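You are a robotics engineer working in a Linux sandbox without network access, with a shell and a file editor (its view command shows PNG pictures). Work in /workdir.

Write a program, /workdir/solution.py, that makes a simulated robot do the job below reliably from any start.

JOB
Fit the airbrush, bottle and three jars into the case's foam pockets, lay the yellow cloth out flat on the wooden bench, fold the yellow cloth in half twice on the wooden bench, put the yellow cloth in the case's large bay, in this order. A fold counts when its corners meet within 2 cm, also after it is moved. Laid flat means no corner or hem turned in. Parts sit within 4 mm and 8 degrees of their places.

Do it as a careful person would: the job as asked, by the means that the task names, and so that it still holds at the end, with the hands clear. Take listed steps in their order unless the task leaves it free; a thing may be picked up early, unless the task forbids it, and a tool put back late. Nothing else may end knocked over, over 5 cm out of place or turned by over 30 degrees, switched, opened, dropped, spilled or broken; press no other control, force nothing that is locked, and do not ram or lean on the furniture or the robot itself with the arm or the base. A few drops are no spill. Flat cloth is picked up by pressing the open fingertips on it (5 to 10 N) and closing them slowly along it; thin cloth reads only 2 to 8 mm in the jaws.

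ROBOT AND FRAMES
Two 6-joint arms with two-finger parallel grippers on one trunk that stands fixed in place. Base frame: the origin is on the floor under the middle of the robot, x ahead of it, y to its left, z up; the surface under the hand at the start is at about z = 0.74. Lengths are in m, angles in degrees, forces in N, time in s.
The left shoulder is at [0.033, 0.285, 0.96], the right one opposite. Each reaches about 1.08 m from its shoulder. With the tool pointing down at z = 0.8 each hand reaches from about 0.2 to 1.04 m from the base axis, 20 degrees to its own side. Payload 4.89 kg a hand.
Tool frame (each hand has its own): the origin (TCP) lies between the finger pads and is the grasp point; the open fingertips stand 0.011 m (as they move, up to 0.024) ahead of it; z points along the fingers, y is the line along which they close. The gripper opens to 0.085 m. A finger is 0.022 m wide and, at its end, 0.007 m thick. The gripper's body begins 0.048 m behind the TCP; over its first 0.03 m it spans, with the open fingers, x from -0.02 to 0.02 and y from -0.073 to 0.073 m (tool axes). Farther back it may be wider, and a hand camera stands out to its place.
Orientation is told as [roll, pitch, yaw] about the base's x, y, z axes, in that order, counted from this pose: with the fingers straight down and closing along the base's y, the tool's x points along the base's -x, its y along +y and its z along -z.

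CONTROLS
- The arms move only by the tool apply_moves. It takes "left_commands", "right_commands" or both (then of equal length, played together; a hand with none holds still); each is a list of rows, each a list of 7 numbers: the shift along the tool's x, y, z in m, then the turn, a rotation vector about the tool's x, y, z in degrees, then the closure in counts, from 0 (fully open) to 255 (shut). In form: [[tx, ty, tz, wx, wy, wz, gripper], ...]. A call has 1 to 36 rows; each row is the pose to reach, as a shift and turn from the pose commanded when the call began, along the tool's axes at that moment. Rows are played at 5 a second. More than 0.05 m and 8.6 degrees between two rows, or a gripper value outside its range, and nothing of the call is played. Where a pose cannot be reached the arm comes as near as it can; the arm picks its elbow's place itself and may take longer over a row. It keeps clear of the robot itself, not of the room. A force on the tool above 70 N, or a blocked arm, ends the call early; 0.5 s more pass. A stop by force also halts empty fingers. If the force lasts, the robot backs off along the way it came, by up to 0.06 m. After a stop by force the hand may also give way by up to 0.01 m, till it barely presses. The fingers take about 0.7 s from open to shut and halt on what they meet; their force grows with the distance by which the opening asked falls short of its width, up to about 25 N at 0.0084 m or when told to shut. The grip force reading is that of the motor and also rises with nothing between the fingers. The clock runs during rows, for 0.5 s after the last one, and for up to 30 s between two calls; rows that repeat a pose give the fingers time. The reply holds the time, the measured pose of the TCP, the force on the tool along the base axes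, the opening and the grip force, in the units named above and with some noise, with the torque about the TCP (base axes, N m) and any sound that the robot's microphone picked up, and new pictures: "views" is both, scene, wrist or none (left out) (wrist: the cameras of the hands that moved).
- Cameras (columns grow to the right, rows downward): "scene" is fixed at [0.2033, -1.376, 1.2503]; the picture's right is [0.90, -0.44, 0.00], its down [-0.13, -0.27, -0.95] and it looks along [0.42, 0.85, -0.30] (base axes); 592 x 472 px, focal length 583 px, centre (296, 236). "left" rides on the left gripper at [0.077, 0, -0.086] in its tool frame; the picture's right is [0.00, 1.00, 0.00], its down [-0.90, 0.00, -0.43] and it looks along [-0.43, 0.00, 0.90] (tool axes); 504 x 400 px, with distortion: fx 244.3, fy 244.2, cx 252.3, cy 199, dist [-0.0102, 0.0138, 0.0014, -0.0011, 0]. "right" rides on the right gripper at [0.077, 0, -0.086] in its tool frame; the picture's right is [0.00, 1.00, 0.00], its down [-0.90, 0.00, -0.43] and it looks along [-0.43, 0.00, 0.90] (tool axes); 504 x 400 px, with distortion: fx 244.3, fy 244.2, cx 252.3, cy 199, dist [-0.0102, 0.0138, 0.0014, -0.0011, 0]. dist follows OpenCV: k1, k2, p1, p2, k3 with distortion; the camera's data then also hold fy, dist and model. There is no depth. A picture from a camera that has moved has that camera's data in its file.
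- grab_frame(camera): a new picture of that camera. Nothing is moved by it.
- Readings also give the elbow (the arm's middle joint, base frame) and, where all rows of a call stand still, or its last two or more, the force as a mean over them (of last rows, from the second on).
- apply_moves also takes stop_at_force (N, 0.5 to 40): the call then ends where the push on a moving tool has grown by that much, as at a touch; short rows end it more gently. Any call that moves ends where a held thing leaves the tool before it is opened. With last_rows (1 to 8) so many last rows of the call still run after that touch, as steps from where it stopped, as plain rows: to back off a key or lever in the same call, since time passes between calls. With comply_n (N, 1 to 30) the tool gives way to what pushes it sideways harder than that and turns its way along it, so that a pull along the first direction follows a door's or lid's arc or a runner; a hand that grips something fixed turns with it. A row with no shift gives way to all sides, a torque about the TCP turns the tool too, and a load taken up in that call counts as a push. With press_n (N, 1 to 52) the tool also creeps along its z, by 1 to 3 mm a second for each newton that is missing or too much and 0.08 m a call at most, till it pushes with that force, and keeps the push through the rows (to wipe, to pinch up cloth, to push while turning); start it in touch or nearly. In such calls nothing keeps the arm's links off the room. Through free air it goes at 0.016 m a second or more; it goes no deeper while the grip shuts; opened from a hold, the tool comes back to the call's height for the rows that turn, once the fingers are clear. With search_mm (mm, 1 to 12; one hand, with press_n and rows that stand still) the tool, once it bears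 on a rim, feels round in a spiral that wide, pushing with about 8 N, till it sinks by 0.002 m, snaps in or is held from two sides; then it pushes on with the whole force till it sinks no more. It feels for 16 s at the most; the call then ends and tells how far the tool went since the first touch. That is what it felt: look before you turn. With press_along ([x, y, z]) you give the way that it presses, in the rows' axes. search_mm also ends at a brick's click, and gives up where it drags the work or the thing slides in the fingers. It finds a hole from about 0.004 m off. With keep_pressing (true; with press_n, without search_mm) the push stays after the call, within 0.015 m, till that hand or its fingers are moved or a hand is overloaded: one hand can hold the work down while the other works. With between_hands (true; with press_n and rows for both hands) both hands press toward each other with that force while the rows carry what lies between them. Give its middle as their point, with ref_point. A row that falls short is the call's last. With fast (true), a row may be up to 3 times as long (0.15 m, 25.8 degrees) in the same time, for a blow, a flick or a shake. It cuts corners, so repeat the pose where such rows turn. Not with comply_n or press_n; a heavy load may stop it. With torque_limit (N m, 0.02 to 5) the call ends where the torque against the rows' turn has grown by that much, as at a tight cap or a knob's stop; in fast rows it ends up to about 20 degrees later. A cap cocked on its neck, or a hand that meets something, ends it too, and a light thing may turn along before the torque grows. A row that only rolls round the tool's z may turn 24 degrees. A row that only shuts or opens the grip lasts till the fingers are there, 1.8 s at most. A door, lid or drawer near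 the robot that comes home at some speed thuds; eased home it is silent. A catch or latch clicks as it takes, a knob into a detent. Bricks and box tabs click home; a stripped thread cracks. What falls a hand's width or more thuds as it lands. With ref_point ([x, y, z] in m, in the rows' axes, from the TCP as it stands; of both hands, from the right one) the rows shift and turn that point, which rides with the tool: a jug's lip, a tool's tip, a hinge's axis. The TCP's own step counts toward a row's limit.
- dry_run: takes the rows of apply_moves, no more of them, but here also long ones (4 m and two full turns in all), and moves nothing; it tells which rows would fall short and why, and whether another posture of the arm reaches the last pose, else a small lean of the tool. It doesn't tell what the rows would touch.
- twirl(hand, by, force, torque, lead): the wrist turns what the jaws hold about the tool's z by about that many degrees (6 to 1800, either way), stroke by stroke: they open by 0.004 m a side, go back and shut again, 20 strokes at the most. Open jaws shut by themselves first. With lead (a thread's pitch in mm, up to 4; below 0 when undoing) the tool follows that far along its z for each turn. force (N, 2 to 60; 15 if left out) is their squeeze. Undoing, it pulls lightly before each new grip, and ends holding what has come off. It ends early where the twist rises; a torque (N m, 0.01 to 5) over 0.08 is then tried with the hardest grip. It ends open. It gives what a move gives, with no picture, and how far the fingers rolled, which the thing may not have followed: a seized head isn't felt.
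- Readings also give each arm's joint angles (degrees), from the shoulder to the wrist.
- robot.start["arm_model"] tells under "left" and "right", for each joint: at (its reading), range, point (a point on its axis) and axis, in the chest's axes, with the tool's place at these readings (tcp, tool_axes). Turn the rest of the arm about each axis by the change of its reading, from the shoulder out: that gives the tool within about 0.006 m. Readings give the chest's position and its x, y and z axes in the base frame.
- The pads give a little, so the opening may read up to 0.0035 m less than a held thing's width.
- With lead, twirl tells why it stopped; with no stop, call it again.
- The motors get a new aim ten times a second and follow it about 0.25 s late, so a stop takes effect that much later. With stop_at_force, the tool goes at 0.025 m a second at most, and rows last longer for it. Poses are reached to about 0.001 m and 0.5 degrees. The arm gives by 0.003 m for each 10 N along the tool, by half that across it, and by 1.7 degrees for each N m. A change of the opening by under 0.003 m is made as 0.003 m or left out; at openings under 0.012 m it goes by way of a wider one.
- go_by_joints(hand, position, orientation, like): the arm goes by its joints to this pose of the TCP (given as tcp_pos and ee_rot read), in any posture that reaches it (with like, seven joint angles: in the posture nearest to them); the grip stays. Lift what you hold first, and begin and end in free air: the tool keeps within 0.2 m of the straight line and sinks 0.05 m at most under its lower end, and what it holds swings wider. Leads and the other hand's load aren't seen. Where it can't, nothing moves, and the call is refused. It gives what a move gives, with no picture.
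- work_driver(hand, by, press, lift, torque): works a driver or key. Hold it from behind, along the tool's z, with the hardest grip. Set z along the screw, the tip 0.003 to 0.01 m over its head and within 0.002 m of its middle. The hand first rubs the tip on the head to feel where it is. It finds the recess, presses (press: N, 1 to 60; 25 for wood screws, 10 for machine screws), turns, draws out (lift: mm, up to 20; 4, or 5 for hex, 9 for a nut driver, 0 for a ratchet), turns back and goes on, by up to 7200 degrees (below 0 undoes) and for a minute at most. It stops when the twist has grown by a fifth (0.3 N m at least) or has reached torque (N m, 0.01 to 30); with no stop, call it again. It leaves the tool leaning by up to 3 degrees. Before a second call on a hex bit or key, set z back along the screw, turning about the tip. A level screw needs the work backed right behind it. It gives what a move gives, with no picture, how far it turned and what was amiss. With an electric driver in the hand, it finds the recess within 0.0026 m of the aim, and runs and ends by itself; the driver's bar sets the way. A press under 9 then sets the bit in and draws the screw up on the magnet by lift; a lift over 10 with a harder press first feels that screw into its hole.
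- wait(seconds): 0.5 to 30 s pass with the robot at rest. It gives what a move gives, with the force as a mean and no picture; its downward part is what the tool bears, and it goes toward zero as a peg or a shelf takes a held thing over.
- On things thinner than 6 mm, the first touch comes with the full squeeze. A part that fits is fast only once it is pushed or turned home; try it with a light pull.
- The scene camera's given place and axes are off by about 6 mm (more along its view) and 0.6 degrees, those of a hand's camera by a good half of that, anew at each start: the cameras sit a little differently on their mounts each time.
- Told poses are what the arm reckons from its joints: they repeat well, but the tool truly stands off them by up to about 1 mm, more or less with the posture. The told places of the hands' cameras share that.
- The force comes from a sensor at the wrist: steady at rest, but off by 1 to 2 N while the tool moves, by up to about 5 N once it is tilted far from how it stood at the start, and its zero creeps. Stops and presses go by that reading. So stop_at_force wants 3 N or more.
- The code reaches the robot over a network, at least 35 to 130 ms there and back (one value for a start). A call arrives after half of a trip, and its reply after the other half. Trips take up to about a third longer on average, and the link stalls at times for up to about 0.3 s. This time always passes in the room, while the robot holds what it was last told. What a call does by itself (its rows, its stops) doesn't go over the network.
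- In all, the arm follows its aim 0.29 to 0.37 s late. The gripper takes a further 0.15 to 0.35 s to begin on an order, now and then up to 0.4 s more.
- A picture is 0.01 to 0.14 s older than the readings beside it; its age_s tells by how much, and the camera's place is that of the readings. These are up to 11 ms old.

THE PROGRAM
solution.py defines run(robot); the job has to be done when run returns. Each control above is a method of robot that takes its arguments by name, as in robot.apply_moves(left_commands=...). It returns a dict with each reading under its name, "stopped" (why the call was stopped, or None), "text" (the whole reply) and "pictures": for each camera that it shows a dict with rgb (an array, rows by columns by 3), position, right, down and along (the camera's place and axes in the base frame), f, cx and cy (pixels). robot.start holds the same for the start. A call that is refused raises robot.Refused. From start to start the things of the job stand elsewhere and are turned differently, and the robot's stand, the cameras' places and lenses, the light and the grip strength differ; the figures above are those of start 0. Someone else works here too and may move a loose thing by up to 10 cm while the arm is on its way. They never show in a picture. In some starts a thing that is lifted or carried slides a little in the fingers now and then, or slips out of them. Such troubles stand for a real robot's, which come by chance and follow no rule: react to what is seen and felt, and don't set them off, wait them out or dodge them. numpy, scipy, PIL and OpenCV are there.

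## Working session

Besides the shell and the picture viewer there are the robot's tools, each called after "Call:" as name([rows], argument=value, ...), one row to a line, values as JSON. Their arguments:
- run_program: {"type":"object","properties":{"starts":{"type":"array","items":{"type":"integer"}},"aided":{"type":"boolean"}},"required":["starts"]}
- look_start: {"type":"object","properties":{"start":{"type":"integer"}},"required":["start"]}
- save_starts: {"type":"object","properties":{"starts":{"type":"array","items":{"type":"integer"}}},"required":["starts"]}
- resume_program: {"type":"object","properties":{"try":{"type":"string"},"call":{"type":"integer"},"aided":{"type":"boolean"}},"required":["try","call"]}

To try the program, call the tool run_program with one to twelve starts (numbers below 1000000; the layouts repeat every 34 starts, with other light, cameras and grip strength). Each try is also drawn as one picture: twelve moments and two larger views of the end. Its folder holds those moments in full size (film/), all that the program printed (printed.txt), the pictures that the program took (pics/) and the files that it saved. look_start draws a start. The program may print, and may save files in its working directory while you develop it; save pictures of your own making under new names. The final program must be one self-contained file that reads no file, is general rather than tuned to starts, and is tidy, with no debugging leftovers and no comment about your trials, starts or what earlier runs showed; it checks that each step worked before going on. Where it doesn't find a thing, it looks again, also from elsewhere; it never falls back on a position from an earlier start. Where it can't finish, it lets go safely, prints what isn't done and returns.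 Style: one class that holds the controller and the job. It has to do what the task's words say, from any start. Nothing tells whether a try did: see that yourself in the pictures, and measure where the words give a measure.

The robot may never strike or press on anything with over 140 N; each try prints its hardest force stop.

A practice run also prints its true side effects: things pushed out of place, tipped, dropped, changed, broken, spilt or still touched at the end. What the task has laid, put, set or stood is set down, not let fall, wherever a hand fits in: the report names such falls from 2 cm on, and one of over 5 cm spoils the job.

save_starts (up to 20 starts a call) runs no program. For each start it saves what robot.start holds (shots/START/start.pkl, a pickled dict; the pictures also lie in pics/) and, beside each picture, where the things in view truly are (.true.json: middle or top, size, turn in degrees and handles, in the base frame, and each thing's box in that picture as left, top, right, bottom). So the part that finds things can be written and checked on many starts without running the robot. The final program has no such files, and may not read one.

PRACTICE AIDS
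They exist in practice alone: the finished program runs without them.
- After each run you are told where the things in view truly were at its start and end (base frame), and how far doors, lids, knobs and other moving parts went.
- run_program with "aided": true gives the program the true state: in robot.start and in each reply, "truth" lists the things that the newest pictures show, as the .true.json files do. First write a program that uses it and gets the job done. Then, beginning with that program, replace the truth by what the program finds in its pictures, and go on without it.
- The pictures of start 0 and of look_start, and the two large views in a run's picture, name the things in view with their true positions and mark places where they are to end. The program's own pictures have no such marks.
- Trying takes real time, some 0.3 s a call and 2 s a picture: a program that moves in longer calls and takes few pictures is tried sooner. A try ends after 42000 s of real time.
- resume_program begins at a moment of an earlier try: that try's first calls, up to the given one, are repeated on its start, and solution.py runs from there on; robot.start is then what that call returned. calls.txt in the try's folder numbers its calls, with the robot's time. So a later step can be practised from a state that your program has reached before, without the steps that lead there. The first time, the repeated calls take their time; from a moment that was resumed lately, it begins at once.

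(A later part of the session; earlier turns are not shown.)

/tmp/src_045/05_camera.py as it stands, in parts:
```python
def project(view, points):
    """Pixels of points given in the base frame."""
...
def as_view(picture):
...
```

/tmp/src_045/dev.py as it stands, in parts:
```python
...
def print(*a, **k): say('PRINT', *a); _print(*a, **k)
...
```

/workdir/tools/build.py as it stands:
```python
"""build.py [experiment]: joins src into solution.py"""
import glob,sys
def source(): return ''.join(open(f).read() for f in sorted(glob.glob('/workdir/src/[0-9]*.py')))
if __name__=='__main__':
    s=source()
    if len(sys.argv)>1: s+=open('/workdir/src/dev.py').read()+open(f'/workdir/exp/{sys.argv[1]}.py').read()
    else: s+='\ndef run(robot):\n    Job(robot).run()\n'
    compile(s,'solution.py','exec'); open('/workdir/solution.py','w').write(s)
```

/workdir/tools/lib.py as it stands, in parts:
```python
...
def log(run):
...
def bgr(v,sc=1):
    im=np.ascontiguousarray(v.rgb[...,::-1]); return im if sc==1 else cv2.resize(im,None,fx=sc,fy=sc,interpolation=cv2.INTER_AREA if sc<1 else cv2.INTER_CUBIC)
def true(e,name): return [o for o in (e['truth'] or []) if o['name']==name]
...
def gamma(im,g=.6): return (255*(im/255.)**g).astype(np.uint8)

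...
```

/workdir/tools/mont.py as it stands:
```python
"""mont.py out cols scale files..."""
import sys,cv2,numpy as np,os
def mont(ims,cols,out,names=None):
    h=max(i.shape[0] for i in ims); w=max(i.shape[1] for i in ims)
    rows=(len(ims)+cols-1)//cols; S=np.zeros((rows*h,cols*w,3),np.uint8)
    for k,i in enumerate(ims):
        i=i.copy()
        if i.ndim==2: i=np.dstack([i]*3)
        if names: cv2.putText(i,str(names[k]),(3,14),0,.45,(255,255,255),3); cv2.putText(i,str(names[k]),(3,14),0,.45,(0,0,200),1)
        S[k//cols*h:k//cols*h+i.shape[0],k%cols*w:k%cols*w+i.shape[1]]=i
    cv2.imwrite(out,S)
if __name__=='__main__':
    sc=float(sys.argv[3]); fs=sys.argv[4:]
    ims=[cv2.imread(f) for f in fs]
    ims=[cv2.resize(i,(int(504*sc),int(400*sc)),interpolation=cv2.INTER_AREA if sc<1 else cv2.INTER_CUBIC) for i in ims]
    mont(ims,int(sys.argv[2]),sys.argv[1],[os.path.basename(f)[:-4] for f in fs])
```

```bash
cd /workdir && cat > tools/folds.py <<'EOF'
"""folds.py RUN: true errors along the folding steps"""
import sys,re,glob
run=sys.argv[1]
nums=lambda s:[round(float(x)) for x in re.findall(r'-?\d+\.?\d*',s)]
for d in [f'runs/{run}_start{s}' for s in sys.argv[2:]] or sorted(glob.glob(f'runs/{run}_start*')):
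    L=open(d+'/dev.txt').read().split('\n'); print('==',d[-7:]); on=False; k=0
    for i,l in enumerate(L):
        w=l.split()
        if l.startswith('SHAPE'): k=w[1]; sh=l
        if l.startswith('TRUE'): t=l
        if l.startswith('NEAT') and (w[1]!='0' or w[4]=='True'):
            s=nums(re.search(r'sides \[(.*?)\]',t)[1])
            print(f' #{k} N{w[1]}{w[4][0]}',nums(re.search(r'size \[(.*?)\]',sh)[1]),'ex',nums(re.search(r'ex (.*?) blunt',sh)[1]),'sides',s,'z',nums(re.search(r' z \[(.*?)\]',t)[1]),t.split('spread')[1] if w[1]=='2' else '')
        if l.startswith('PINCH scoop'): print('   scoop',w[2],w[-1])
        if l.startswith('TRUE released'): print('   released',l.split('spread')[1])
EOF
python3 tools/folds.py 045 | sed 's/, /,/g' | cut -c1-170
```

```text
== start69
 #102 N0T [331,333] ex [4,7] sides [326,332,328,324] z [1,1,12,8] 
 #106 N1T [337,169] ex [5,3] sides [10,333,12,329] z [1,5,12,1] 
   scoop True w=6.5
   released  14 [[-8,-3,8],[5,2,5],[2,4,4],[2,-2,1]]
 #109 N2T [169,171] ex [3,2] sides [14,3,7,12] z [8,5,4,1]  14 [[-8,-3,8],[4,2,5],[2,4,4],[2,-2,1]]
   scoop True w=8.9
   released  18 [[1,6,22],[5,-3,14],[-2,-2,6],[-3,0,5]]
 #114 N2T [169,166] ex [8,10] sides [13,8,9,12] z [15,6,5,5]  13 [[0,2,15],[4,-6,6],[3,2,5],[-6,0,5]]
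== start71
 #106 N0T [334,333] ex [2,5] sides [333,332,329,331] z [5,1,1,1] 
 #110 N1T [339,166] ex [3,5] sides [335,19,333,6] z [1,6,2,1] 
   scoop True w=6.2
   released  18 [[-8,0,13],[6,-8,4],[1,8,2],[0,0,18]]
 #113 N2T [168,171] ex [4,3] sides [18,18,16,9] z [12,3,2,16]  18 [[-7,0,12],[6,-9,3],[1,8,2],[1,1,16]]
   scoop True w=8.6
   released  44 [[-11,-3,14],[28,-11,5],[-5,9,5],[-12,4,14]]
 #118 N2T [168,173] ex [3,5] sides [44,44,10,8] z [11,5,5,13]  46 [[-12,-2,11],[30,-12,5],[-8,10,5],[-12,6,13]]
== start74
 #76 N0T [331,330] ex [4,4] sides [334,336,327,331] z [1,1,1,1] 
 #80 N1F [349,161] ex [4,16] sides [337,31,334,25] z [1,1,1,3] 
 #103 N0T [328,331] ex [6,6] sides [328,333,330,324] z [1,2,1,3] 
 #107 N1T [335,168] ex [2,3] sides [337,4,331,13] z [2,1,2,6] 
   scoop True w=6.7
   released  13 [[4,-6,7],[-2,0,1],[-2,4,2],[0,2,4]]
 #110 N2T [166,169] ex [3,3] sides [10,3,3,11] z [7,1,2,4]  12 [[3,-7,7],[-2,0,1],[-2,3,2],[0,3,4]]
   scoop True w=7.9
   released  15 [[-2,0,16],[2,9,5],[1,-6,5],[-1,-3,7]]
 #115 N2T [166,169] ex [6,6] sides [15,20,5,5] z [9,5,5,5]  20 [[-2,0,9],[8,11,5],[-1,-7,5],[-4,-3,5]]
== start76
 #114 N0T [333,330] ex [4,4] sides [330,326,325,328] z [1,7,1,13] 
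 #118 N1T [338,168] ex [12,8] sides [332,18,327,39] z [1,1,2,16] 
   scoop True w=3.6
   released  68 [[2,-3,10],[-5,14,1],[-24,17,1],[27,-28,1]]
 #121 N2F [168,180] ex [6,23] sides [20,19,66,32] z [5,1,2,1]  66 [[3,-4,5],[-5,14,1],[-24,17,2],[26,-26,1]]
 #160 N0T [331,333] ex [6,6] sides [331,326,334,330] z [1,1,4,1] 
 #164 N1T [168,334] ex [3,4] sides [5,336,5,332] z [3,1,1,1] 
   scoop True w=7.2
   released  13 [[-1,4,3],[3,1,1],[-4,-4,11],[3,-1,10]]
 #167 N2T [168,164] ex [3,5] sides [5,12,8,9] z [3,1,10,10]  12 [[-1,4,3],[3,1,1],[-4,-4,10],[3,0,10]]
   scoop True w=7.2
   released  17 [[-2,-4,5],[-6,0,5],[2,6,17],[6,-2,17]]
 #172 N2T [164,167] ex [10,14] sides [17,19,6,7] z [15,5,19,18]  19 [[3,2,15],[-10,-1,5],[2,2,19],[4,-4,18]]
== start77
 #101 N0T [334,334] ex [2,3] sides [331,336,331,330] z [5,1,1,10] 
 #105 N1T [168,336] ex [3,3] sides [336,3,331,12] z [1,2,3,12] 
   scoop True w=6.2
   released  14 [[4,-2,14],[-2,-1,1],[-4,2,2],[2,2,3]]
 #108 N2T [171,171] ex [4,7] sides [10,4,6,6] z [8,1,3,4]  10 [[4,-1,8],[-3,-2,1],[-3,1,3],[2,3,4]]
   scoop True w=8.2
   released  21 [[-8,1,13],[10,-4,5],[2,1,6],[-4,1,6]]
 #113 N2T [168,170] ex [6,7] sides [41,28,9,10] z [20,5,5,10]  41 [[-12,0,20],[26,-3,5],[-2,1,5],[-10,1,10]]
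== start78
 #86 N0T [334,326] ex [6,7] sides [323,330,328,335] z [3,1,1,1] 
 #90 N1T [335,165] ex [4,4] sides [332,8,337,10] z [6,1,1,3] 
   scoop True w=4.0
   released  26 [[-5,0,3],[3,10,2],[-2,6,1],[3,-16,8]]
 #93 N2T [167,168] ex [2,4] sides [11,6,20,18] z [3,2,1,7]  24 [[-5,1,3],[3,9,2],[-2,5,1],[3,-14,7]]
   scoop True w=6.5
   released  23 [[-7,-1,9],[0,1,7],[0,2,5],[8,-2,26]]
 #98 N2T [165,164] ex [6,6] sides [2,9,18,22] z [6,5,5,20]  22 [[-7,0,6],[-6,2,5],[3,3,5],[9,-4,20]]
== start80
 #94 N0T [332,331] ex [4,4] sides [325,337,329,327] z [2,1,1,1] 
 #98 N1F [344,165] ex [8,15] sides [338,36,336,24] z [1,3,1,2] 
 #121 N0T [328,334] ex [4,5] sides [328,330,327,333] z [1,3,1,1] 
 #125 N1T [340,164] ex [3,8] sides [335,16,334,12] z [1,2,2,4] 
   scoop False w=2.3
 #127 N1T [336,165] ex [4,9] sides [332,16,328,14] z [2,2,2,4] 
   scoop False w=2.3
 #129 N1T [335,165] ex [4,10] sides [332,16,328,14] z [1,2,2,3] 
   scoop True w=3.1
   released  27 [[6,2,20],[-4,-7,2],[-14,5,2],[12,0,6]]
 #132 N2T [174,173] ex [4,7] sides [13,16,27,10] z [8,1,2,4]  27 [[4,2,8],[-3,-6,1],[-13,6,2],[13,0,4]]
   scoop True w=6.8
   released  22 [[2,0,18],[0,-2,5],[-6,10,11],[4,-8,5]]
 #137 N2F [169,166] ex [6,24] sides [15,14,19,13] z [19,5,6,7]  20 [[-2,-4,19],[2,-2,5],[-3,12,6],[3,-6,7]]
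 #161 N0T [324,331] ex [8,6] sides [322,328,332,320] z [1,1,1,10] 
 #165 N1T [169,331] ex [3,6] sides [7,333,8,331] z [2,2,4,1] 
   scoop True w=3.6
   released  109
 #168 N2T [170,167] ex [2,3] sides [105,7,7,100] z [31,7,3,1]  105
   scoop True w=6.5
   released  80
 #173 N2T [168,168] ex [5,5] sides [80,8,22,57] z [26,9,8,11]  80 [[24,-44,26],[-18,22,9],[-14,14,8],[8,8,11]]
== start82
 #97 N0T [334,329] ex [4,8] sides [334,322,330,330] z [4,1,1,4] 
 #101 N1T [336,166] ex [4,4] sides [7,333,7,336] z [4,2,1,7] 
   scoop True w=7.2
   released  15 [[-5,2,4],[-2,-2,2],[7,0,12],[0,0,5]]
 #104 N2T [167,170] ex [3,3] sides [5,11,8,6] z [4,2,10,5]  13 [[-5,2,4],[-2,-1,2],[6,-1,10],[0,0,5]]
   scoop True w=7.2
   released  30 [[-3,9,9],[-3,-4,5],[9,-6,32],[-3,2,12]]
 #109 N2T [166,166] ex [7,8] sides [19,23,17,6] z [5,5,24,9]  23 [[2,8,5],[-6,-9,5],[5,-2,24],[0,4,9]]
== start84
 #145 N0T [332,331] ex [6,7] sides [327,329,323,323] z [22,10,1,1] 
 #146 N0T [333,333] ex [7,5] sides [332,331,331,333] z [2,9,1,1] 
 #150 N1T [336,169] ex [4,4] sides [320,29,332,4] z [1,1,3,3] 
   scoop True w=3.2
   released  49 [[-5,10,1],[20,-25,25],[-11,5,10],[-4,11,3]]
 #153 N2T [173,170] ex [2,4] sides [44,44,11,2] z [1,24,9,2]  44 [[-4,8,1],[18,-22,24],[-11,6,9],[-3,8,2]]
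   scoop True w=7.2
   released  53 [[-1,-3,6],[18,18,44],[-13,-10,11],[-5,-4,5]]
 #158 N2T [169,169] ex [4,3] sides [29,39,18,9] z [5,32,5,5]  39 [[4,0,5],[8,9,32],[-8,-14,5],[-4,4,5]]
== start86
 #84 N0T [330,333] ex [7,7] sides [323,332,328,332] z [1,1,1,1] 
 #88 N1T [338,168] ex [4,5] sides [333,6,333,8] z [2,1,2,5] 
   scoop True w=6.0
   released  9 [[-2,-4,1],[2,1,8],[0,0,4],[1,2,2]]
 #91 N2T [172,170] ex [4,6] sides [10,5,4,7] z [1,8,4,2]  10 [[-3,-4,1],[2,1,8],[-1,0,4],[1,2,2]]
   scoop True w=7.5
   released  20 [[-11,0,5],[6,1,16],[3,-1,11],[1,-1,6]]
 #96 N2T [166,167] ex [7,6] sides [25,5,3,21] z [5,19,16,13]  25 [[-15,1,5],[6,2,19],[4,-2,16],[4,-2,13]]
== start89
== start91
 #94 N0T [333,335] ex [3,3] sides [333,334,334,336] z [1,1,3,5] 
 #98 N1T [339,168] ex [4,3] sides [336,4,334,9] z [1,1,3,6] 
   scoop True w=13.3
   released  178
 #101 N2F [172,211] ex [31,33] sides [160,4,14,176] z [1,1,3,1]  176
 #138 N0T [333,336] ex [2,4] sides [331,338,331,332] z [6,3,1,1] 
 #142 N1T [338,168] ex [3,3] sides [8,337,8,333] z [1,4,10,7] 
   scoop True w=8.0
   released  14 [[6,-3,13],[-2,2,8],[-5,3,7],[0,-2,4]]
 #145 N2T [168,171] ex [2,2] sides [9,4,8,9] z [10,7,6,3]  12 [[6,-2,10],[-1,2,7],[-4,4,6],[0,-2,3]]
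   scoop True w=7.2
   released  16 [[-2,3,11],[-3,-4,9],[-1,-7,5],[5,8,5]]
 #150 N2T [166,168] ex [3,4] sides [7,2,19,15] z [8,6,5,6]  19 [[-4,3,8],[-4,-4,6],[-3,-6,5],[10,8,6]]
```

```bash
cd /workdir && for r in runs/02[6-9]_* runs/03[0-9]_* runs/040_*; do echo "== $r"; grep -E "^PRINT" $r/dev.txt | grep -v "^PRINT real" | cut -c7-150 | sed 's/, /,/g' | awk 'NR==1 || /fold|stow|patt|rele|spread|turned/' | head -7; done | cut -c1-150 | head -90
```

```text
== runs/026_start41
flip(j); pat(j); stow(j)
released 33 [[16,-6,26],[-6,3,8],[-5,4,3],[-5,-2,1]] [0.453 0.183]
patted 15 [[6,-4,13],[-3,3,7],[-2,4,3],[-2,-2,1]] [0.45  0.183]
stowed 15 [[7,-3,13],[-3,3,7],[-2,3,3],[-2,-2,1]] [166.  49.] ex 1.4 lack 3.6 False [ 162.6 -287.2]
== runs/027_start41
flip(j); pat(j); stow(j)
released 15 [[1,-4,16],[0,3,8],[0,4,3],[0,-2,1]] [0.478 0.185]
patted 13 [[-1,-4,13],[0,3,7],[0,4,3],[0,-2,1]] [0.478 0.185]
== runs/028_start41
flip(j,pics=False); stow(j)
released 14 [[2,-2,15],[0,3,7],[0,2,3],[0,-3,1]] [0.478 0.186]
stowed 31 [[11,6,20],[6,9,11],[-13,-9,7],[-4,-7,5]] [171. 178.] ex 6.4 lack 10.2 True [8.1 2.5]
== runs/029_start41
flip(j,pics=False); stow(j,grip='pinch',d=.009,op=.05,force=8,lean=0,low=.012,rel='unpinch')
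released 15 [[2,-3,16],[-1,2,7],[-1,3,3],[-1,-3,1]] [0.478 0.186]
stowed 109 [[61,4,25],[-41,-30,45],[-36,17,5],[16,9,5]] [213. 115.] ex 19.5 lack 25.6 False [25.4  2.6]
== runs/030_start41
flip(j,pics=False); stow(j,side='side',d=.064,gap=.01,thick=.0033,force=11,across=.035,lean=25,low=.011,wide=.024,rel='withdraw',fro
released 15 [[1,-3,16],[-1,3,8],[0,3,3],[0,-3,1]] [0.479 0.186]
stowed 17 [[5,-3,11],[5,-1,5],[0,3,5],[-10,1,5]] [164. 169.] ex 10.8 lack 13.5 True [20.7  8.6]
== runs/031_start41
flip(j,pics=False); stow(j,**SIDE,lean=0,low=.007,wide=.07,rel='rear',pats=[(.028,.012)])
released 15 [[2,-3,16],[0,2,8],[0,3,3],[0,-2,1]] [0.478 0.186]
patted 16 [[-11,-5,7],[-9,-8,2],[-10,-6,1],[-24,-2,1]]
stowed 16 [166. 173.] ex 6.1 lack 6.8 True [-10.5  10. ]
== runs/032_start41
flip(j,pics=False); stow(j,**{**SIDE,'side':'hem'},lean=0,low=.007,wide=.07,rel='rear',pats=[(.028,.012)])
released 15 [[2,-3,16],[0,3,8],[0,3,3],[0,-3,1]] [0.478 0.186]
patted 38 [[7,-11,5],[6,-13,1],[-24,-10,1],[-29,-23,1]]
stowed 38 [170. 168.] ex 4.9 lack 3.9 True [ 4.3 -8.6]
== runs/033_start41
flip(j,pics=False,skew=.005,across=.015); stow(j,**dict(REAR,across=.005))
released 24 [[0,-11,17],[-5,-2,6],[2,9,4],[2,4,1]] [0.477 0.182]
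patted 18 [[-17,-2,9],[-12,0,4],[-12,-6,1],[-29,-6,1]]
stowed 18 [171. 170.] ex 4.0 lack 10.9 True [-4.8  0.6]
== runs/034_start41
flip(j,pics=False,skew=.005,across=-.015); stow(j,**dict(REAR,d=.05,wide=.056,low=.016))
released 23 [[6,-4,23],[-3,0,8],[-1,6,3],[-1,0,1]] [0.479 0.184]
patted 80 [[-1,-4,11],[1,-1,2],[1,-2,1],[-74,-28,1]]
stowed 80 [159. 174.] ex 12.4 lack 18.0 True [-1.7 17.1]
== runs/035_start41
flip(j,pics=False); stow(j,**dict(REAR,side='fold',across=0,pats=[],low=.009,pics=True))
released 15 [[2,-3,16],[0,2,7],[0,3,3],[0,-3,1]] [0.48  0.186]
stowed 26 [156. 172.] ex 11.6 lack 15.1 True [3.7 2.8]
== runs/036_start41
flip(j,pics=False); study(j)
released 15 [[2,-3,16],[0,2,8],[0,3,3],[0,-3,1]] [0.478 0.186]
== runs/037_start41
flip(j,pics=False,across=.006,d=.04); pat(j); stow(j,**dict(PIN,across=.045))
released 17 [[4,-2,17],[1,2,8],[-2,2,3],[-2,-2,1]] [0.48  0.186]
patted 13 [[0,-1,14],[2,2,7],[-2,2,3],[0,-3,1]] [0.478 0.186]
patted 14 [[-11,-9,9],[-10,-9,2],[-12,-3,1],[-19,-1,1]]
stowed 14 [167. 171.] ex 4.7 lack 6.7 True [-12.7  16.2]
== runs/038_start41
flip(j,pics=False,across=-.006,d=.033,lean=55); pat(j); stow(j,**dict(PIN,across=.035))
released 20 [[5,-3,20],[-3,0,8],[-1,5,3],[-1,-1,1]] [0.479 0.184]
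patted 13 [[1,-3,14],[-1,0,7],[0,4,3],[0,-2,1]] [0.477 0.185]
patted 15 [[-14,-4,8],[-12,-3,3],[-10,-2,1],[-24,1,1]]
stowed 15 [165. 170.] ex 4.3 lack 7.8 True [-10.5   9.2]
== runs/039_start41
flip(j,pics=False,across=.012,d=.046,lean=55); pat(j); stow(j,**dict(PIN,across=.052,d=.06))
released 33 [[16,-2,21],[5,1,11],[-10,4,3],[-10,-2,1]] [0.488 0.184]
patted 28 [[14,-1,16],[5,2,8],[-9,3,3],[-9,-3,1]] [0.487 0.184]
patted 20 [[-13,-23,10],[-15,-16,6],[-7,-6,1],[-19,-14,1]]
stowed 20 [181. 168.] ex 3.3 lack 12.7 True [-8.5  9.7]
== runs/040_start41
finish(j)
folded #4 0.26 [168. 170.] ex 4 lack 3 blunt 3 True [ 9.  6.  6. 15.] [15.  7.] free 30
spread 15.3
stowed #9 0.26 [167. 172.] ex 5 lack 4 blunt 5 True [ 8.  3. 11. 13.] [11. 12.] free -119
spread 12.9 True [ -11.1    4.2 -744. ]
```

```bash
cd /workdir && grep -n -E "def (stow|plan_stow|fold_again|plan_turn)" -A2 /tmp/src_025/80_cloth.py | cut -c1-170; grep -h -E "^(STOWVAR|FOLDVAR)" runs/02[0-5]_*/dev.txt | cut -c1-80 | sort | uniq -c; grep -n '"""' exp/r[0-3].py exp/c[5-7].py | cut -c1-170 | head -20; grep -n "^def " exp/r[0-3].py | cut -c1-170; cat tools/t_all.py
```

```text
153:    def plan_turn(self, box, spine):
154-        """The roomiest way to turn one end of the doubled cloth over onto the other; or None.
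155-
--
172:    def fold_again(self, shape, spines):
173-        """Scoops up one end of the doubled cloth, turns it over onto the other, and strokes it flat."""
174-        plan = self.plan_turn(bounds(shape), spines[0])
--
186:    def plan_stow(self, box, spines):
187-        """The way to take the folded cloth by its hems and lay it trailing into the bay that turns it least; or None."""
188-        (way, half), (aside, half_width) = (nearest_side(box, -spine) for spine in spines[::-1])
--
210:    def stow(self, shape, spines):
211-        """Scoops the folded cloth up and lays it into the bay."""
212-        if not self.check_case(self.close_up(self.case[0], self.top + 0.2)):
exp/r0.py:1:def restore(j, run='014_start46'):
exp/r0.py:14:def peek(j, point, course, hand='right', far=.2, pitch=-28, high=.13):
exp/r0.py:17:def rel(j, tag, hand):
exp/r0.py:19:def result(j, tag):
exp/r0.py:22:def strip(j):
exp/r0.py:25:def finish2(j, hand, a, depth, height=.034):
exp/r0.py:30:def fold(j, lay): j.drag(lay)
exp/r0.py:31:def experiment(j):
exp/r1.py:2:def classic(j, d=.036, gap=.008, lean=2, force=6, end=-1, rows=8, arc=.6, ins=(.014, .15), then=None):
exp/r1.py:15:def stow(j, sh, a, b, side='spine', d=.05, gap=.012, lean=3.5, force=10, flip=True, along=0, wide=.044):
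exp/r2.py:2:def scoop(j, stands, out, opening, thick, force=8, most=20, rows=10):
exp/r2.py:8:def stands(j, places, out, opening):
exp/r2.py:10:def iron(j, st, out, layers, wide=.062, force=6):
exp/r2.py:13:def classic(j, d=.036, gap=.008, end=-1, ins=(.010, .127), lean=25, thick=.0024, short=.003, ironed=True, then=None, most=20, force=8):
exp/r2.py:29:def stow(j, sh, a, b, side='hem', d=.042, gap=.01, inset=.055, thick=.004, lean=20, wide=.044, ironed=True, most=20, force=8):
exp/r3.py:2:def restore(j, run='025_start41'):
exp/r3.py:15:def peek(j, point, course, hand='right', high=.085):
exp/r3.py:21:def snap(j, tag, cam='right'):
exp/r3.py:24:def strip(j):
exp/r3.py:27:def roomy(j, hand, cands):
exp/r3.py:29:def scoop1(j, hand, pin, out, layers, k=0):
exp/r3.py:31:def withdraw(j, st, way, lean, w=.024, fwd=.075, h=.011, end=0):
exp/r3.py:36:def flip(j, d=.036, gap=.008, across=0, lean=40, short=.004, force=10, thick=.002, most=8, hand='left', k=0, pics=True, low=.011, arc=.6, speed=.13, skew=0, 
exp/r3.py:44:def pat(j, ins=(.047,), wide=.066, force=6, rows=6, hand='left', tag='patted'):
exp/r3.py:53:def stow(j, side='spine', grip='scoop', d=.04, gap=.012, thick=.003, most=7, force=10, lean=10, hand='right', front=.024, over=.005, wide=.03, across=0, pics
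exp/r3.py:100:def side_on(j, point, hand='right'):
exp/r3.py:105:def study(j, d=.064, gap=.01, thick=.0033, most=7, force=11, across=.035, hand='left', k=1):
exp/r3.py:118:def experiment(j):
"""t_all.py RUNDIR [regex] : whole pictures of a resumed try, cropped round the cloth corners if C=1"""
exec(open('/workdir/tools/lib.py').read()); import re
N=int(os.environ.get('N',4)); S=float(os.environ.get('SC',.8)); ims=[]
for run in sys.argv[1].split(','):
  for i,e in enumerate(log(run if '_' in run else run+'_start41')):
    if len(sys.argv)>2 and not re.search(sys.argv[2],e['tag']): continue
    im=corners_on(e,2) if true(e,'yellow cloth') else bgr(as_view(e['pic']),2)
    if os.environ.get('C') and true(e,'yellow cloth'):
        h=int(os.environ['C']); C=np.array(true(e,'yellow cloth')[0]['own_corners']); q=2*project(as_view(e['pic']),C[C[:,0].argsort()][[0 if e['tag']!='scooped' else 3]])[0]
        x,y=int(np.clip(q[0]-h*1.26,0,im.shape[1]-2.52*h)),int(np.clip(q[1]-h,0,im.shape[0]-2*h)); im=im[y:y+2*h,x:x+int(2.52*h)]
    im=np.ascontiguousarray(cv2.resize(im,(int(504*S),int(400*S)),interpolation=cv2.INTER_AREA)); cv2.putText(im,f'{run[:3]}:{i} {e["tag"][:14]} {e["cam"][0]}',(2,12),0,.45,(0,0,255),1); ims.append(im)
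ims+=[np.zeros_like(ims[0])]*(-len(ims)%N)
cv2.imwrite('/workdir/v/a.png',np.vstack([np.hstack(ims[k:k+N]) for k in range(0,len(ims),N)]))
```

```bash
cd /workdir && rm -f v/a.png && cat > tools/t_zoom.py <<'EOF'
"""t_zoom.py RUN:START:i,j,.. : crops round the cloth's true corners (env H half size px, N, S)"""
exec(open('/workdir/tools/lib.py').read())
H=int(os.environ.get('H',70)); N=int(os.environ.get('N',6)); S=int(os.environ.get('S',260)); ims=[]
for arg in sys.argv[1:]:
    run,st,ks=arg.split(':'); L=log(f'{run}_start{st}')
    for k in map(int,ks.split(',')):
        e=L[k]; v=as_view(e['pic']); c=true(e,'yellow cloth'); C=np.array(c[0]['own_corners']) if c else None
        at=(C.mean(0) if not os.environ.get('MID') else c[0]['centre']) if c else None
        q=project(v,at) if c else np.array([252,200]); x,y=int(np.clip(q[0],H,v.rgb.shape[1]-H)),int(np.clip(q[1],H,v.rgb.shape[0]-H))
        im=np.ascontiguousarray(gamma(cv2.resize(bgr(v)[y-H:y+H,x-H:x+H],(S,S),interpolation=cv2.INTER_CUBIC),1.25))
        if c and not os.environ.get('CLEAN'):
            for n,p in enumerate((project(v,C)-[x-H,y-H]+.5)*S/2/H): cv2.circle(im,tuple(map(int,p)),2,[(0,0,255),(255,0,0),(0,160,0),(255,0,255)][n],-1)
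        cv2.putText(im,f'{st}:{k} {e["tag"][:9]}',(2,12),0,.45,(0,0,255),1); ims.append(im)
ims+=[np.zeros_like(ims[0])]*(-len(ims)%N)
cv2.imwrite('/workdir/v/a.png',np.vstack([np.hstack(ims[k:k+N]) for k in range(0,len(ims),N)]))
EOF
H=110 S=300 N=5 timeout 200 python3 tools/t_zoom.py 045:71:113,116,117,118 045:69:112 045:77:108,111,112,113 045:69:113 045:86:91,94,95,96 045:69:114 045:74:110,113,114,115
```

```text
(no output)
```

View /workdir/v/a.png

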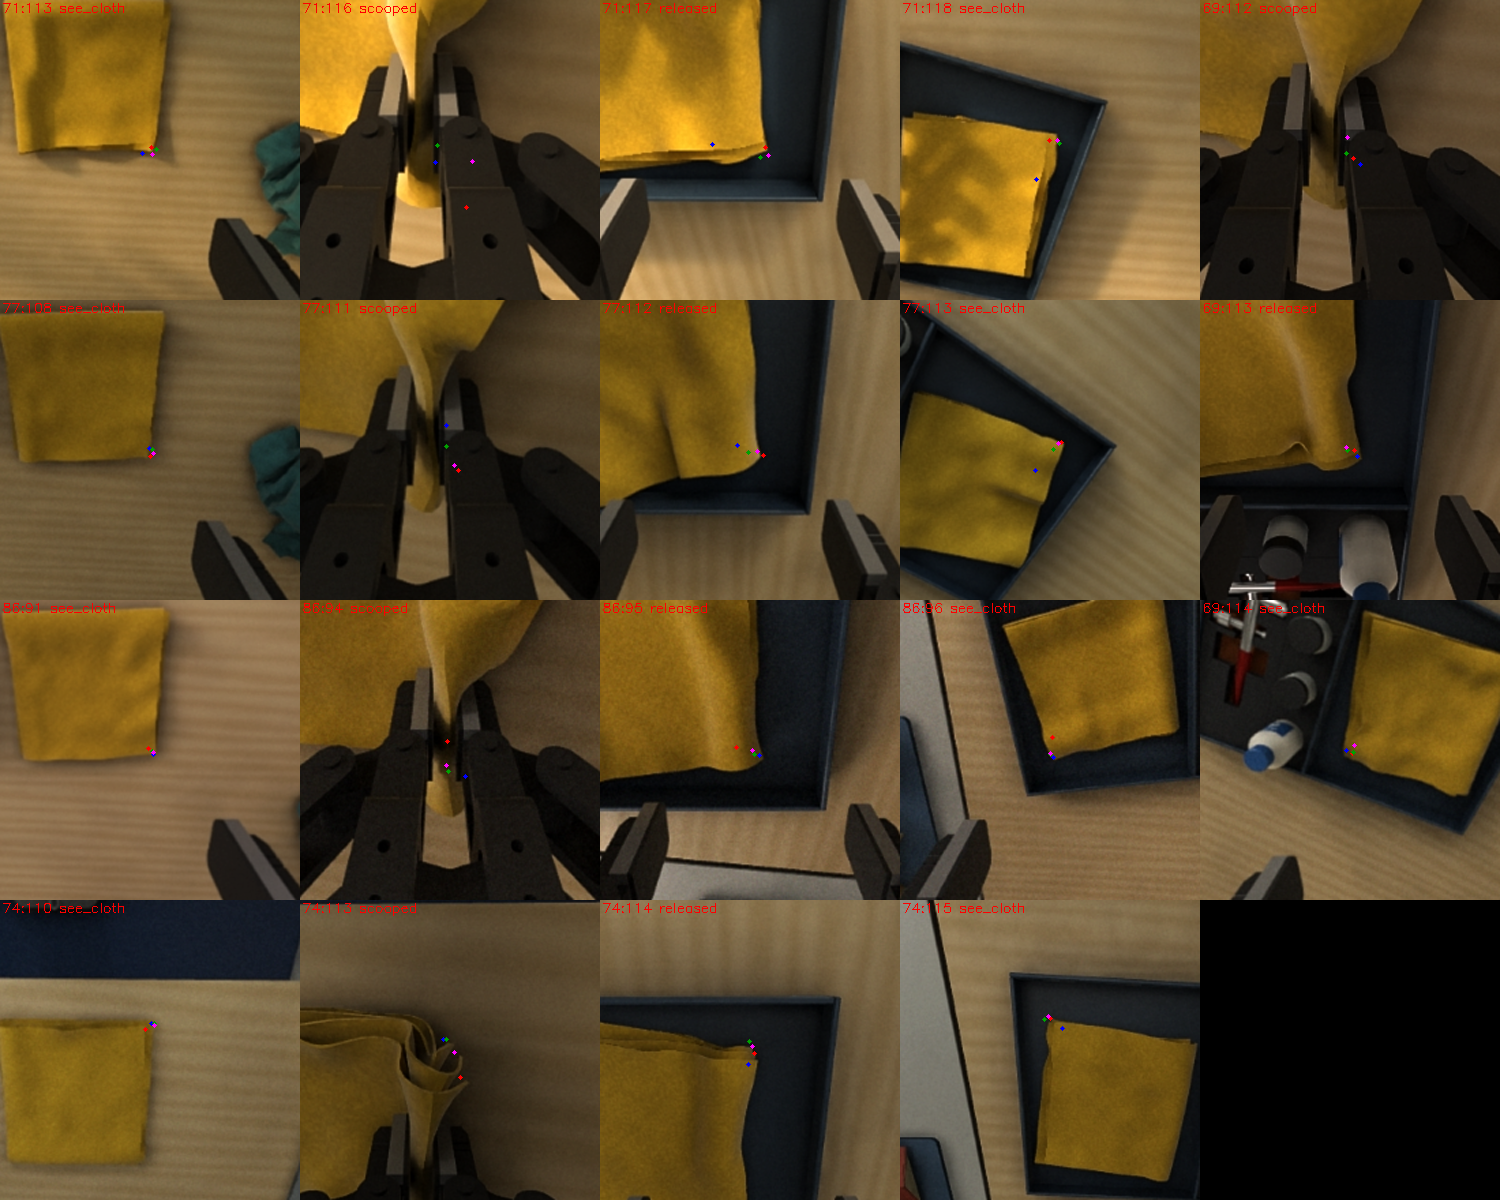

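```bash
cd /workdir && for d in runs/045_*; do grep -E "^REL|^PINCH scoop|^STOW|^TRUE released" $d/dev.txt | awk -v s=${d: -2} '/^REL/{r=$0} /^PINCH/{p=$0} /^TRUE/{n=split($0,a,"spread"); sub(/REL scooped /,"",r); split(p,b,"out"); print s, r, "out" b[2], "->", substr(a[2],1,4)}' | sed 's/\.0\([],]\)/\1/g; s/, /,/g; s/spread/sp/; s/ w=.* ->/ ->/'; done | cut -c1-150; sed -n '36,100p' exp/r3.py | cut -c1-220
```

```text
69 left w 6.5 [[59,-32,28],[63,-36,29],[79,292,69],[75,290,80]] sp 330 out 180 ->  14 
69 left w 8.9 [[-28,13,10],[-36,17,15],[-38,12,22],[-37,13,31]] sp 23 out 89 ->  18 
71 left w 6.2 [[62,-31,32],[69,293,77],[87,288,80],[64,-32,34]] sp 327 out -180 ->  18 
71 right w 8.6 [[-28,12,-10],[-46,2,26],[-35,4,26],[-30,17,12]] sp 41 out 90 ->  44 
74 left w 6.7 [[57,36,22],[80,-290,80],[84,-289,79],[71,33,20]] sp 332 out 0 ->  13 
74 right w 7.9 [[35,14,2],[39,10,24],[41,10,18],[39,13,12]] sp 23 out 90 ->  15 
76 left w 3.6 [[59,-25,9],[84,288,83],[87,269,80],[27,-25,18]] sp 325 out 178 ->  68 
76 left w 7.2 [[81,286,79],[77,289,81],[56,-37,36],[60,-36,36]] sp 330 out 179 ->  13 
76 left w 7.2 [[-36,3,16],[-36,2,26],[-32,12,6],[-37,13,8]] sp 23 out 88 ->  17 
77 left w 6.2 [[60,-37,34],[82,288,80],[84,288,79],[70,-30,9]] sp 330 out 180 ->  14 
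77 left w 8.2 [[-34,8,10],[-26,3,27],[-30,3,19],[-35,6,13]] sp 19 out 90 ->  21 
78 left w 4.0 [[63,20,-14],[82,-281,82],[78,-288,83],[44,20,-2]] sp 323 out 2 ->  26 
78 right w 6.5 [[43,17,6],[34,13,21],[36,16,26],[38,-11,-13]] sp 47 out 92 ->  23 
80 left w 3.1 [[-66,41,29],[-84,-286,77],[-72,-296,78],[-68,26,24]] sp 340 out 1 ->  27 
80 right w 6.8 [[-29,7,-1],[-36,12,27],[-46,12,6],[-22,4,7]] sp 29 out -89 ->  22 
80 left w 3.6 [[-59,41,33],[-63,36,34],[-83,-291,76],[-77,-286,78]] sp 336 out -1 ->  109
80 right w 6.5 [[28,-12,-23],[-38,18,-4],[-31,16,10],[-15,16,20]] sp 75 out -91 ->  80
82 right w 7.2 [[-80,292,80],[-76,289,81],[-62,-32,30],[-68,-33,21]] sp 330 out 0 ->  15 
82 right w 7.2 [[40,11,19],[39,11,25],[25,-4,-24],[35,10,14]] sp 53 out 91 ->  30 
84 left w 3.2 [[81,-287,81],[47,13,12],[71,14,-7],[83,-285,78]] sp 314 out 0 ->  49 
84 right w 7.2 [[32,14,23],[9,-3,-10],[41,11,-3],[33,8,6]] sp 44 out 91 ->  53 
86 left w 6.0 [[75,285,81],[66,-31,14],[70,-28,12],[82,290,79]] sp 328 out -180 ->  9 [
86 right w 7.5 [[-31,4,23],[-32,11,6],[-33,5,9],[-34,4,13]] sp 18 out 91 ->  20 
91 right w 13.3 [[-57,-36,23],[-83,289,80],[-83,292,78],[-70,-31,27]] sp 333 out -0 ->  178
91 right w 8.0 [[-63,-32,33],[-73,-24,-0],[-83,293,72],[-77,288,75]] sp 328 out -0 ->  14 
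91 right w 7.2 [[35,7,5],[39,10,8],[41,12,14],[35,14,19]] sp 15 out 91 ->  16 
def flip(j, d=.036, gap=.008, across=0, lean=40, short=.004, force=10, thick=.002, most=8, hand='left', k=0, pics=True, low=.011, arc=.6, speed=.13, skew=0, **kw):
    S, a, b = strip(j); way = -a; half = .167; j.way, j.b, j.S = way, b, S
    st = scoop1(j, hand, S + (d - half) * way + across * b, -way, Record(inset=d, opening=d + gap, thick=thick, lean=most, force=force, held=0), k)
    if pics: j.look('right', 'scooped'); j.rel('scooped', hand)
    r = half - d - short
    j.through([j.edge_poses(moved(st, (1 - np.cos(t)) * (r * way + skew / 2 * b)), way, low + arc * r * np.sin(t), np.interp(t, [0, np.pi], [-most, lean])) for t in np.linspace(0, np.pi, 7)[1:]], speed=speed)
    if pics: j.look('right', 'laid'); j.rel('laid', hand)
    withdraw(j, moved(st, 2 * r * way + skew * b), way, lean, **kw); j.cloth_at = S + .083 * way; snap(j, 'released')
def pat(j, ins=(.047,), wide=.066, force=6, rows=6, hand='left', tag='patted'):
    way, b = j.way, j.b; C = j.corners(); low = C[np.argsort(C[:, 2])[:2]].mean(0) * [1, 1, 0]
    for i in ins:
        p = low + i * b - .008 * way
        R = j.grip_choices({hand: (p, b)}, wide)[0][hand][1]; z = j.ground(p) + finger_reach(wide) + .005
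        j.come({hand: (at_height(p - .027 * way, z + .03), R)}, wide)
        j.move({hand: [(at_height(p - .025 * way, z + .02), R), (at_height(p, z + .002), R)]}, speed=.04)
        j.play({hand: [j.pose(hand)] * rows}, press_n=force); j.shift([hand], .05 * UP, speed=.08)
    snap(j, tag)
def stow(j, side='spine', grip='scoop', d=.04, gap=.012, thick=.003, most=7, force=10, lean=10, hand='right', front=.024, over=.005, wide=.03, across=0, pics=True, op=.05, low=.02, back=.085, rel='open', straight=False, 
    j.holding = None; j.rise(HANDS); j.travel({'left': j.park('left'), 'right': (np.array([.5, -.1, .95]), tool(yaw=40))}, brisk=True)
    bx = bounds(Job.see_cloth(j, .28, 1)); mid = bx.middle; way, half = nearest_side(bx, {'spine': -j.way, 'hem': j.way, 'side': -j.b, 'fold': j.b}[side]); depth = 2 * half - d
    aside = nearest_side(bx, j.way if side in ('side', 'fold') else -j.b)[0]
    print('packet', mm(bx.size).round(), 'ex', mm(bx.excess), 'lack', mm(bx.lack))
    layers = Record(inset=d, opening=d + gap, thick=thick, lean=most, force=force, held=0)
    bay = j.case[0] + j.case[1] @ BAY_MIDDLE; high = .06 + depth + .04; found = []
    up = [(-.3 * depth, .7 * depth), (-.7 * depth, depth), (-.7 * depth, high)] if not straight else [(0, .7 * depth), (0, high)]
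    down = [(-depth - back, high, 0), (-depth - back, depth + .035, 0), (-depth - back + .035, depth + over, 0), (-depth, depth - .012, 0), (past, drop, lean), (0, low, lean)]
    pin = mid + (half - d) * way + across * aside
    sts = j.stands({hand: pin}, way, layers.opening) if grip == 'scoop' else j.grip_choices({hand: (pin, aside)}, op)
    for quarter in (0, 2):
        swing = wrap(heading(j.case[1][:, 0]) + 90 * quarter - heading(way)); frame = turn(UP, swing); out = frame @ way
        end = bay + (BAY_SIZE[0] / 2 - front - d) * out + frame @ (across * aside)
        for st in sts:
            peel = [j.edge_poses(moved(st, x * way), way, z, 0) for x, z in up]
            lay = [{hand: on_edge(end + x * out + z * UP, frame @ st[hand][1], out, l)} for x, z, l in down]
            room = j.leeway(per_hand([j.others_parked(q) for q in peel + lay]))
            if room > .003: found.append((abs(swing), st, peel, lay, out, end, frame))
    _, st, peel, lay, out, end, frame = min(found, key=lambda e: e[0])
    if grip == 'scoop': Job.scoop(j, st, way, layers)
    else: Job.pinch(j, st, op, force)
    print('w', mm(j.opening(hand))); snap(j, 'scooped', hand)
    j.through(peel, speed=.12)
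    if pics: snap(j, 'hanging', 'scene')
    j.through(lay[:2], speed=.13, turn_speed=30); j.through(lay[2:-1], speed=.1); j.through(lay[-1:], speed=.05)
    snap(j, 'laid', hand)
    if rel == 'open': j.jaws([hand], wide, rows=3); j.move({hand: leaving(j.pose(hand), j.top)}, speed=.12)
    if rel == 'rear':
        e = {hand: (end, frame @ st[hand][1])}; rows = [(lean * (1 - t), wide * t) for t in (.15, .3, .5, .75, 1, 1, 1)]
        j.play(per_hand([j.edge_poses(e, out, low + (o + .007) * np.sin(np.radians(l)) * .5, l, o) for l, o in rows]), {hand: [j.counts(o) for l, o in rows]}); j.move({hand: leaving(j.pose(hand), j.top)}, speed=.12)
    if rel == 'pin': j.press([hand], 4); j.rub({hand: wide / 2 * out}, (0, wide), 4, 6); j.rise([hand])
    if rel == 'unpinch': j.press([hand], 5); j.rub({hand: 0.0}, (0.0, op), 5, 4); j.rise([hand])
    if rel == 'withdraw': withdraw(j, {hand: (end, frame @ st[hand][1])}, out, lean, w=wide, fwd=d + front - .016, h=low + .004)
    tell = lambda tag: (j.look(hand, tag), print(tag, '%.0f' % (1000 * j.state().spread), mm((j.corners() - [*(end + d * out + frame @ aside * (half - across))[:2], .744]) @ np.c_[out, frame @ aside, UP]).round().astype(
    tell('let go')
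    for back_, slide in pats:
        p = end + (d - back_) * out + frame @ aside * (half - across - .047); R = j.grip_choices({hand: (p, frame @ aside)}, .066, .009)[0][hand][1]; z = .744 + finger_reach(.066) + .005
        j.come({hand: (at_height(p - slide * out, z + .03), R)}, .066)
        j.move({hand: [(at_height(p - slide * out, z + .02), R), (at_height(p, z + .002), R)]}, speed=.04)
        j.play({hand: [j.pose(hand)] * 6}, press_n=6); j.shift([hand], .05 * UP, speed=.08); tell('patted')
    j.cloth_at = at_height(bay, .74)
    sh = Job.see_cloth(j, .28, 1); bx = bounds(sh); C = j.corners()
    print('stowed %.0f' % (1000 * j.state().spread), mm(bx.size).round(), 'ex', mm(bx.excess), 'lack', mm(bx.lack), j.in_bay(sh), mm((bx.middle - bay) @ j.case[1])[:2])
SIDE = dict(side='side', d=.064, gap=.01, thick=.0033, force=11, across=.035, front=.024, pics=False)
REAR = dict(SIDE, lean=0, low=.007, wide=.07, rel='rear', pats=[(.022, .004)])
PIN = dict(SIDE, lean=0, low=.008, wide=.07, rel='pin', pats=[(.026, .004)])
def side_on(j, point, hand='right'):
```

```bash
cd /workdir; ls; wc -l src/*.py; ls exp tools; ls runs | tail -20
```

```text
exp
pics
runs
shots
solution.py
src
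start0
tools
v
   155 src/00_head.py
    41 src/05_camera.py
   105 src/06_colour.py
    81 src/07_edges.py
   109 src/08_things.py
   227 src/09_parts.py
   153 src/09_shape.py
    29 src/10_class.py
    98 src/20_arm.py
   162 src/30_motion.py
   109 src/40_look.py
   327 src/50_pack.py
    61 src/60_space.py
   134 src/70_air.py
   194 src/75_lay.py
   339 src/80_cloth.py
   156 src/dev.py
  2480 total
exp:
c1.py
c2.py
c3.py
c4.py
c5.py
c6.py
c7.py
c8.py
common.py
d1.py
p1.py
queue.txt
r0.py
r1.py
r2.py
r3.py
r4.py
r5.py

tools:
brief.py
build.py
dry.py
dry2.py
dry3.py
dryall.sh
ed.py
fake.py
folds.py
lib.py
mont.py
names.py
shapes.py
sheet.py
show.sh
story.sh
t_all.py
t_cal.py
t_case.py
t_close.py
t_crop.py
t_fing.py
t_flat.py
t_head.py
t_head2.py
t_ik.py
t_insp.py
t_pinch.py
t_plan.py
t_raw.py
t_sel.py
t_seq.py
t_shape.py
t_space.py
t_survey.py
t_tags.py
t_tri.py
t_wall.py
t_zoom.py
037_start41
038_start41
039_start41
040_start41
041_start41
042_start41
043_start42
044_start42
045_start69
045_start71
045_start74
045_start76
045_start77
045_start78
045_start80
045_start82
045_start84
045_start86
045_start89
045_start91
```

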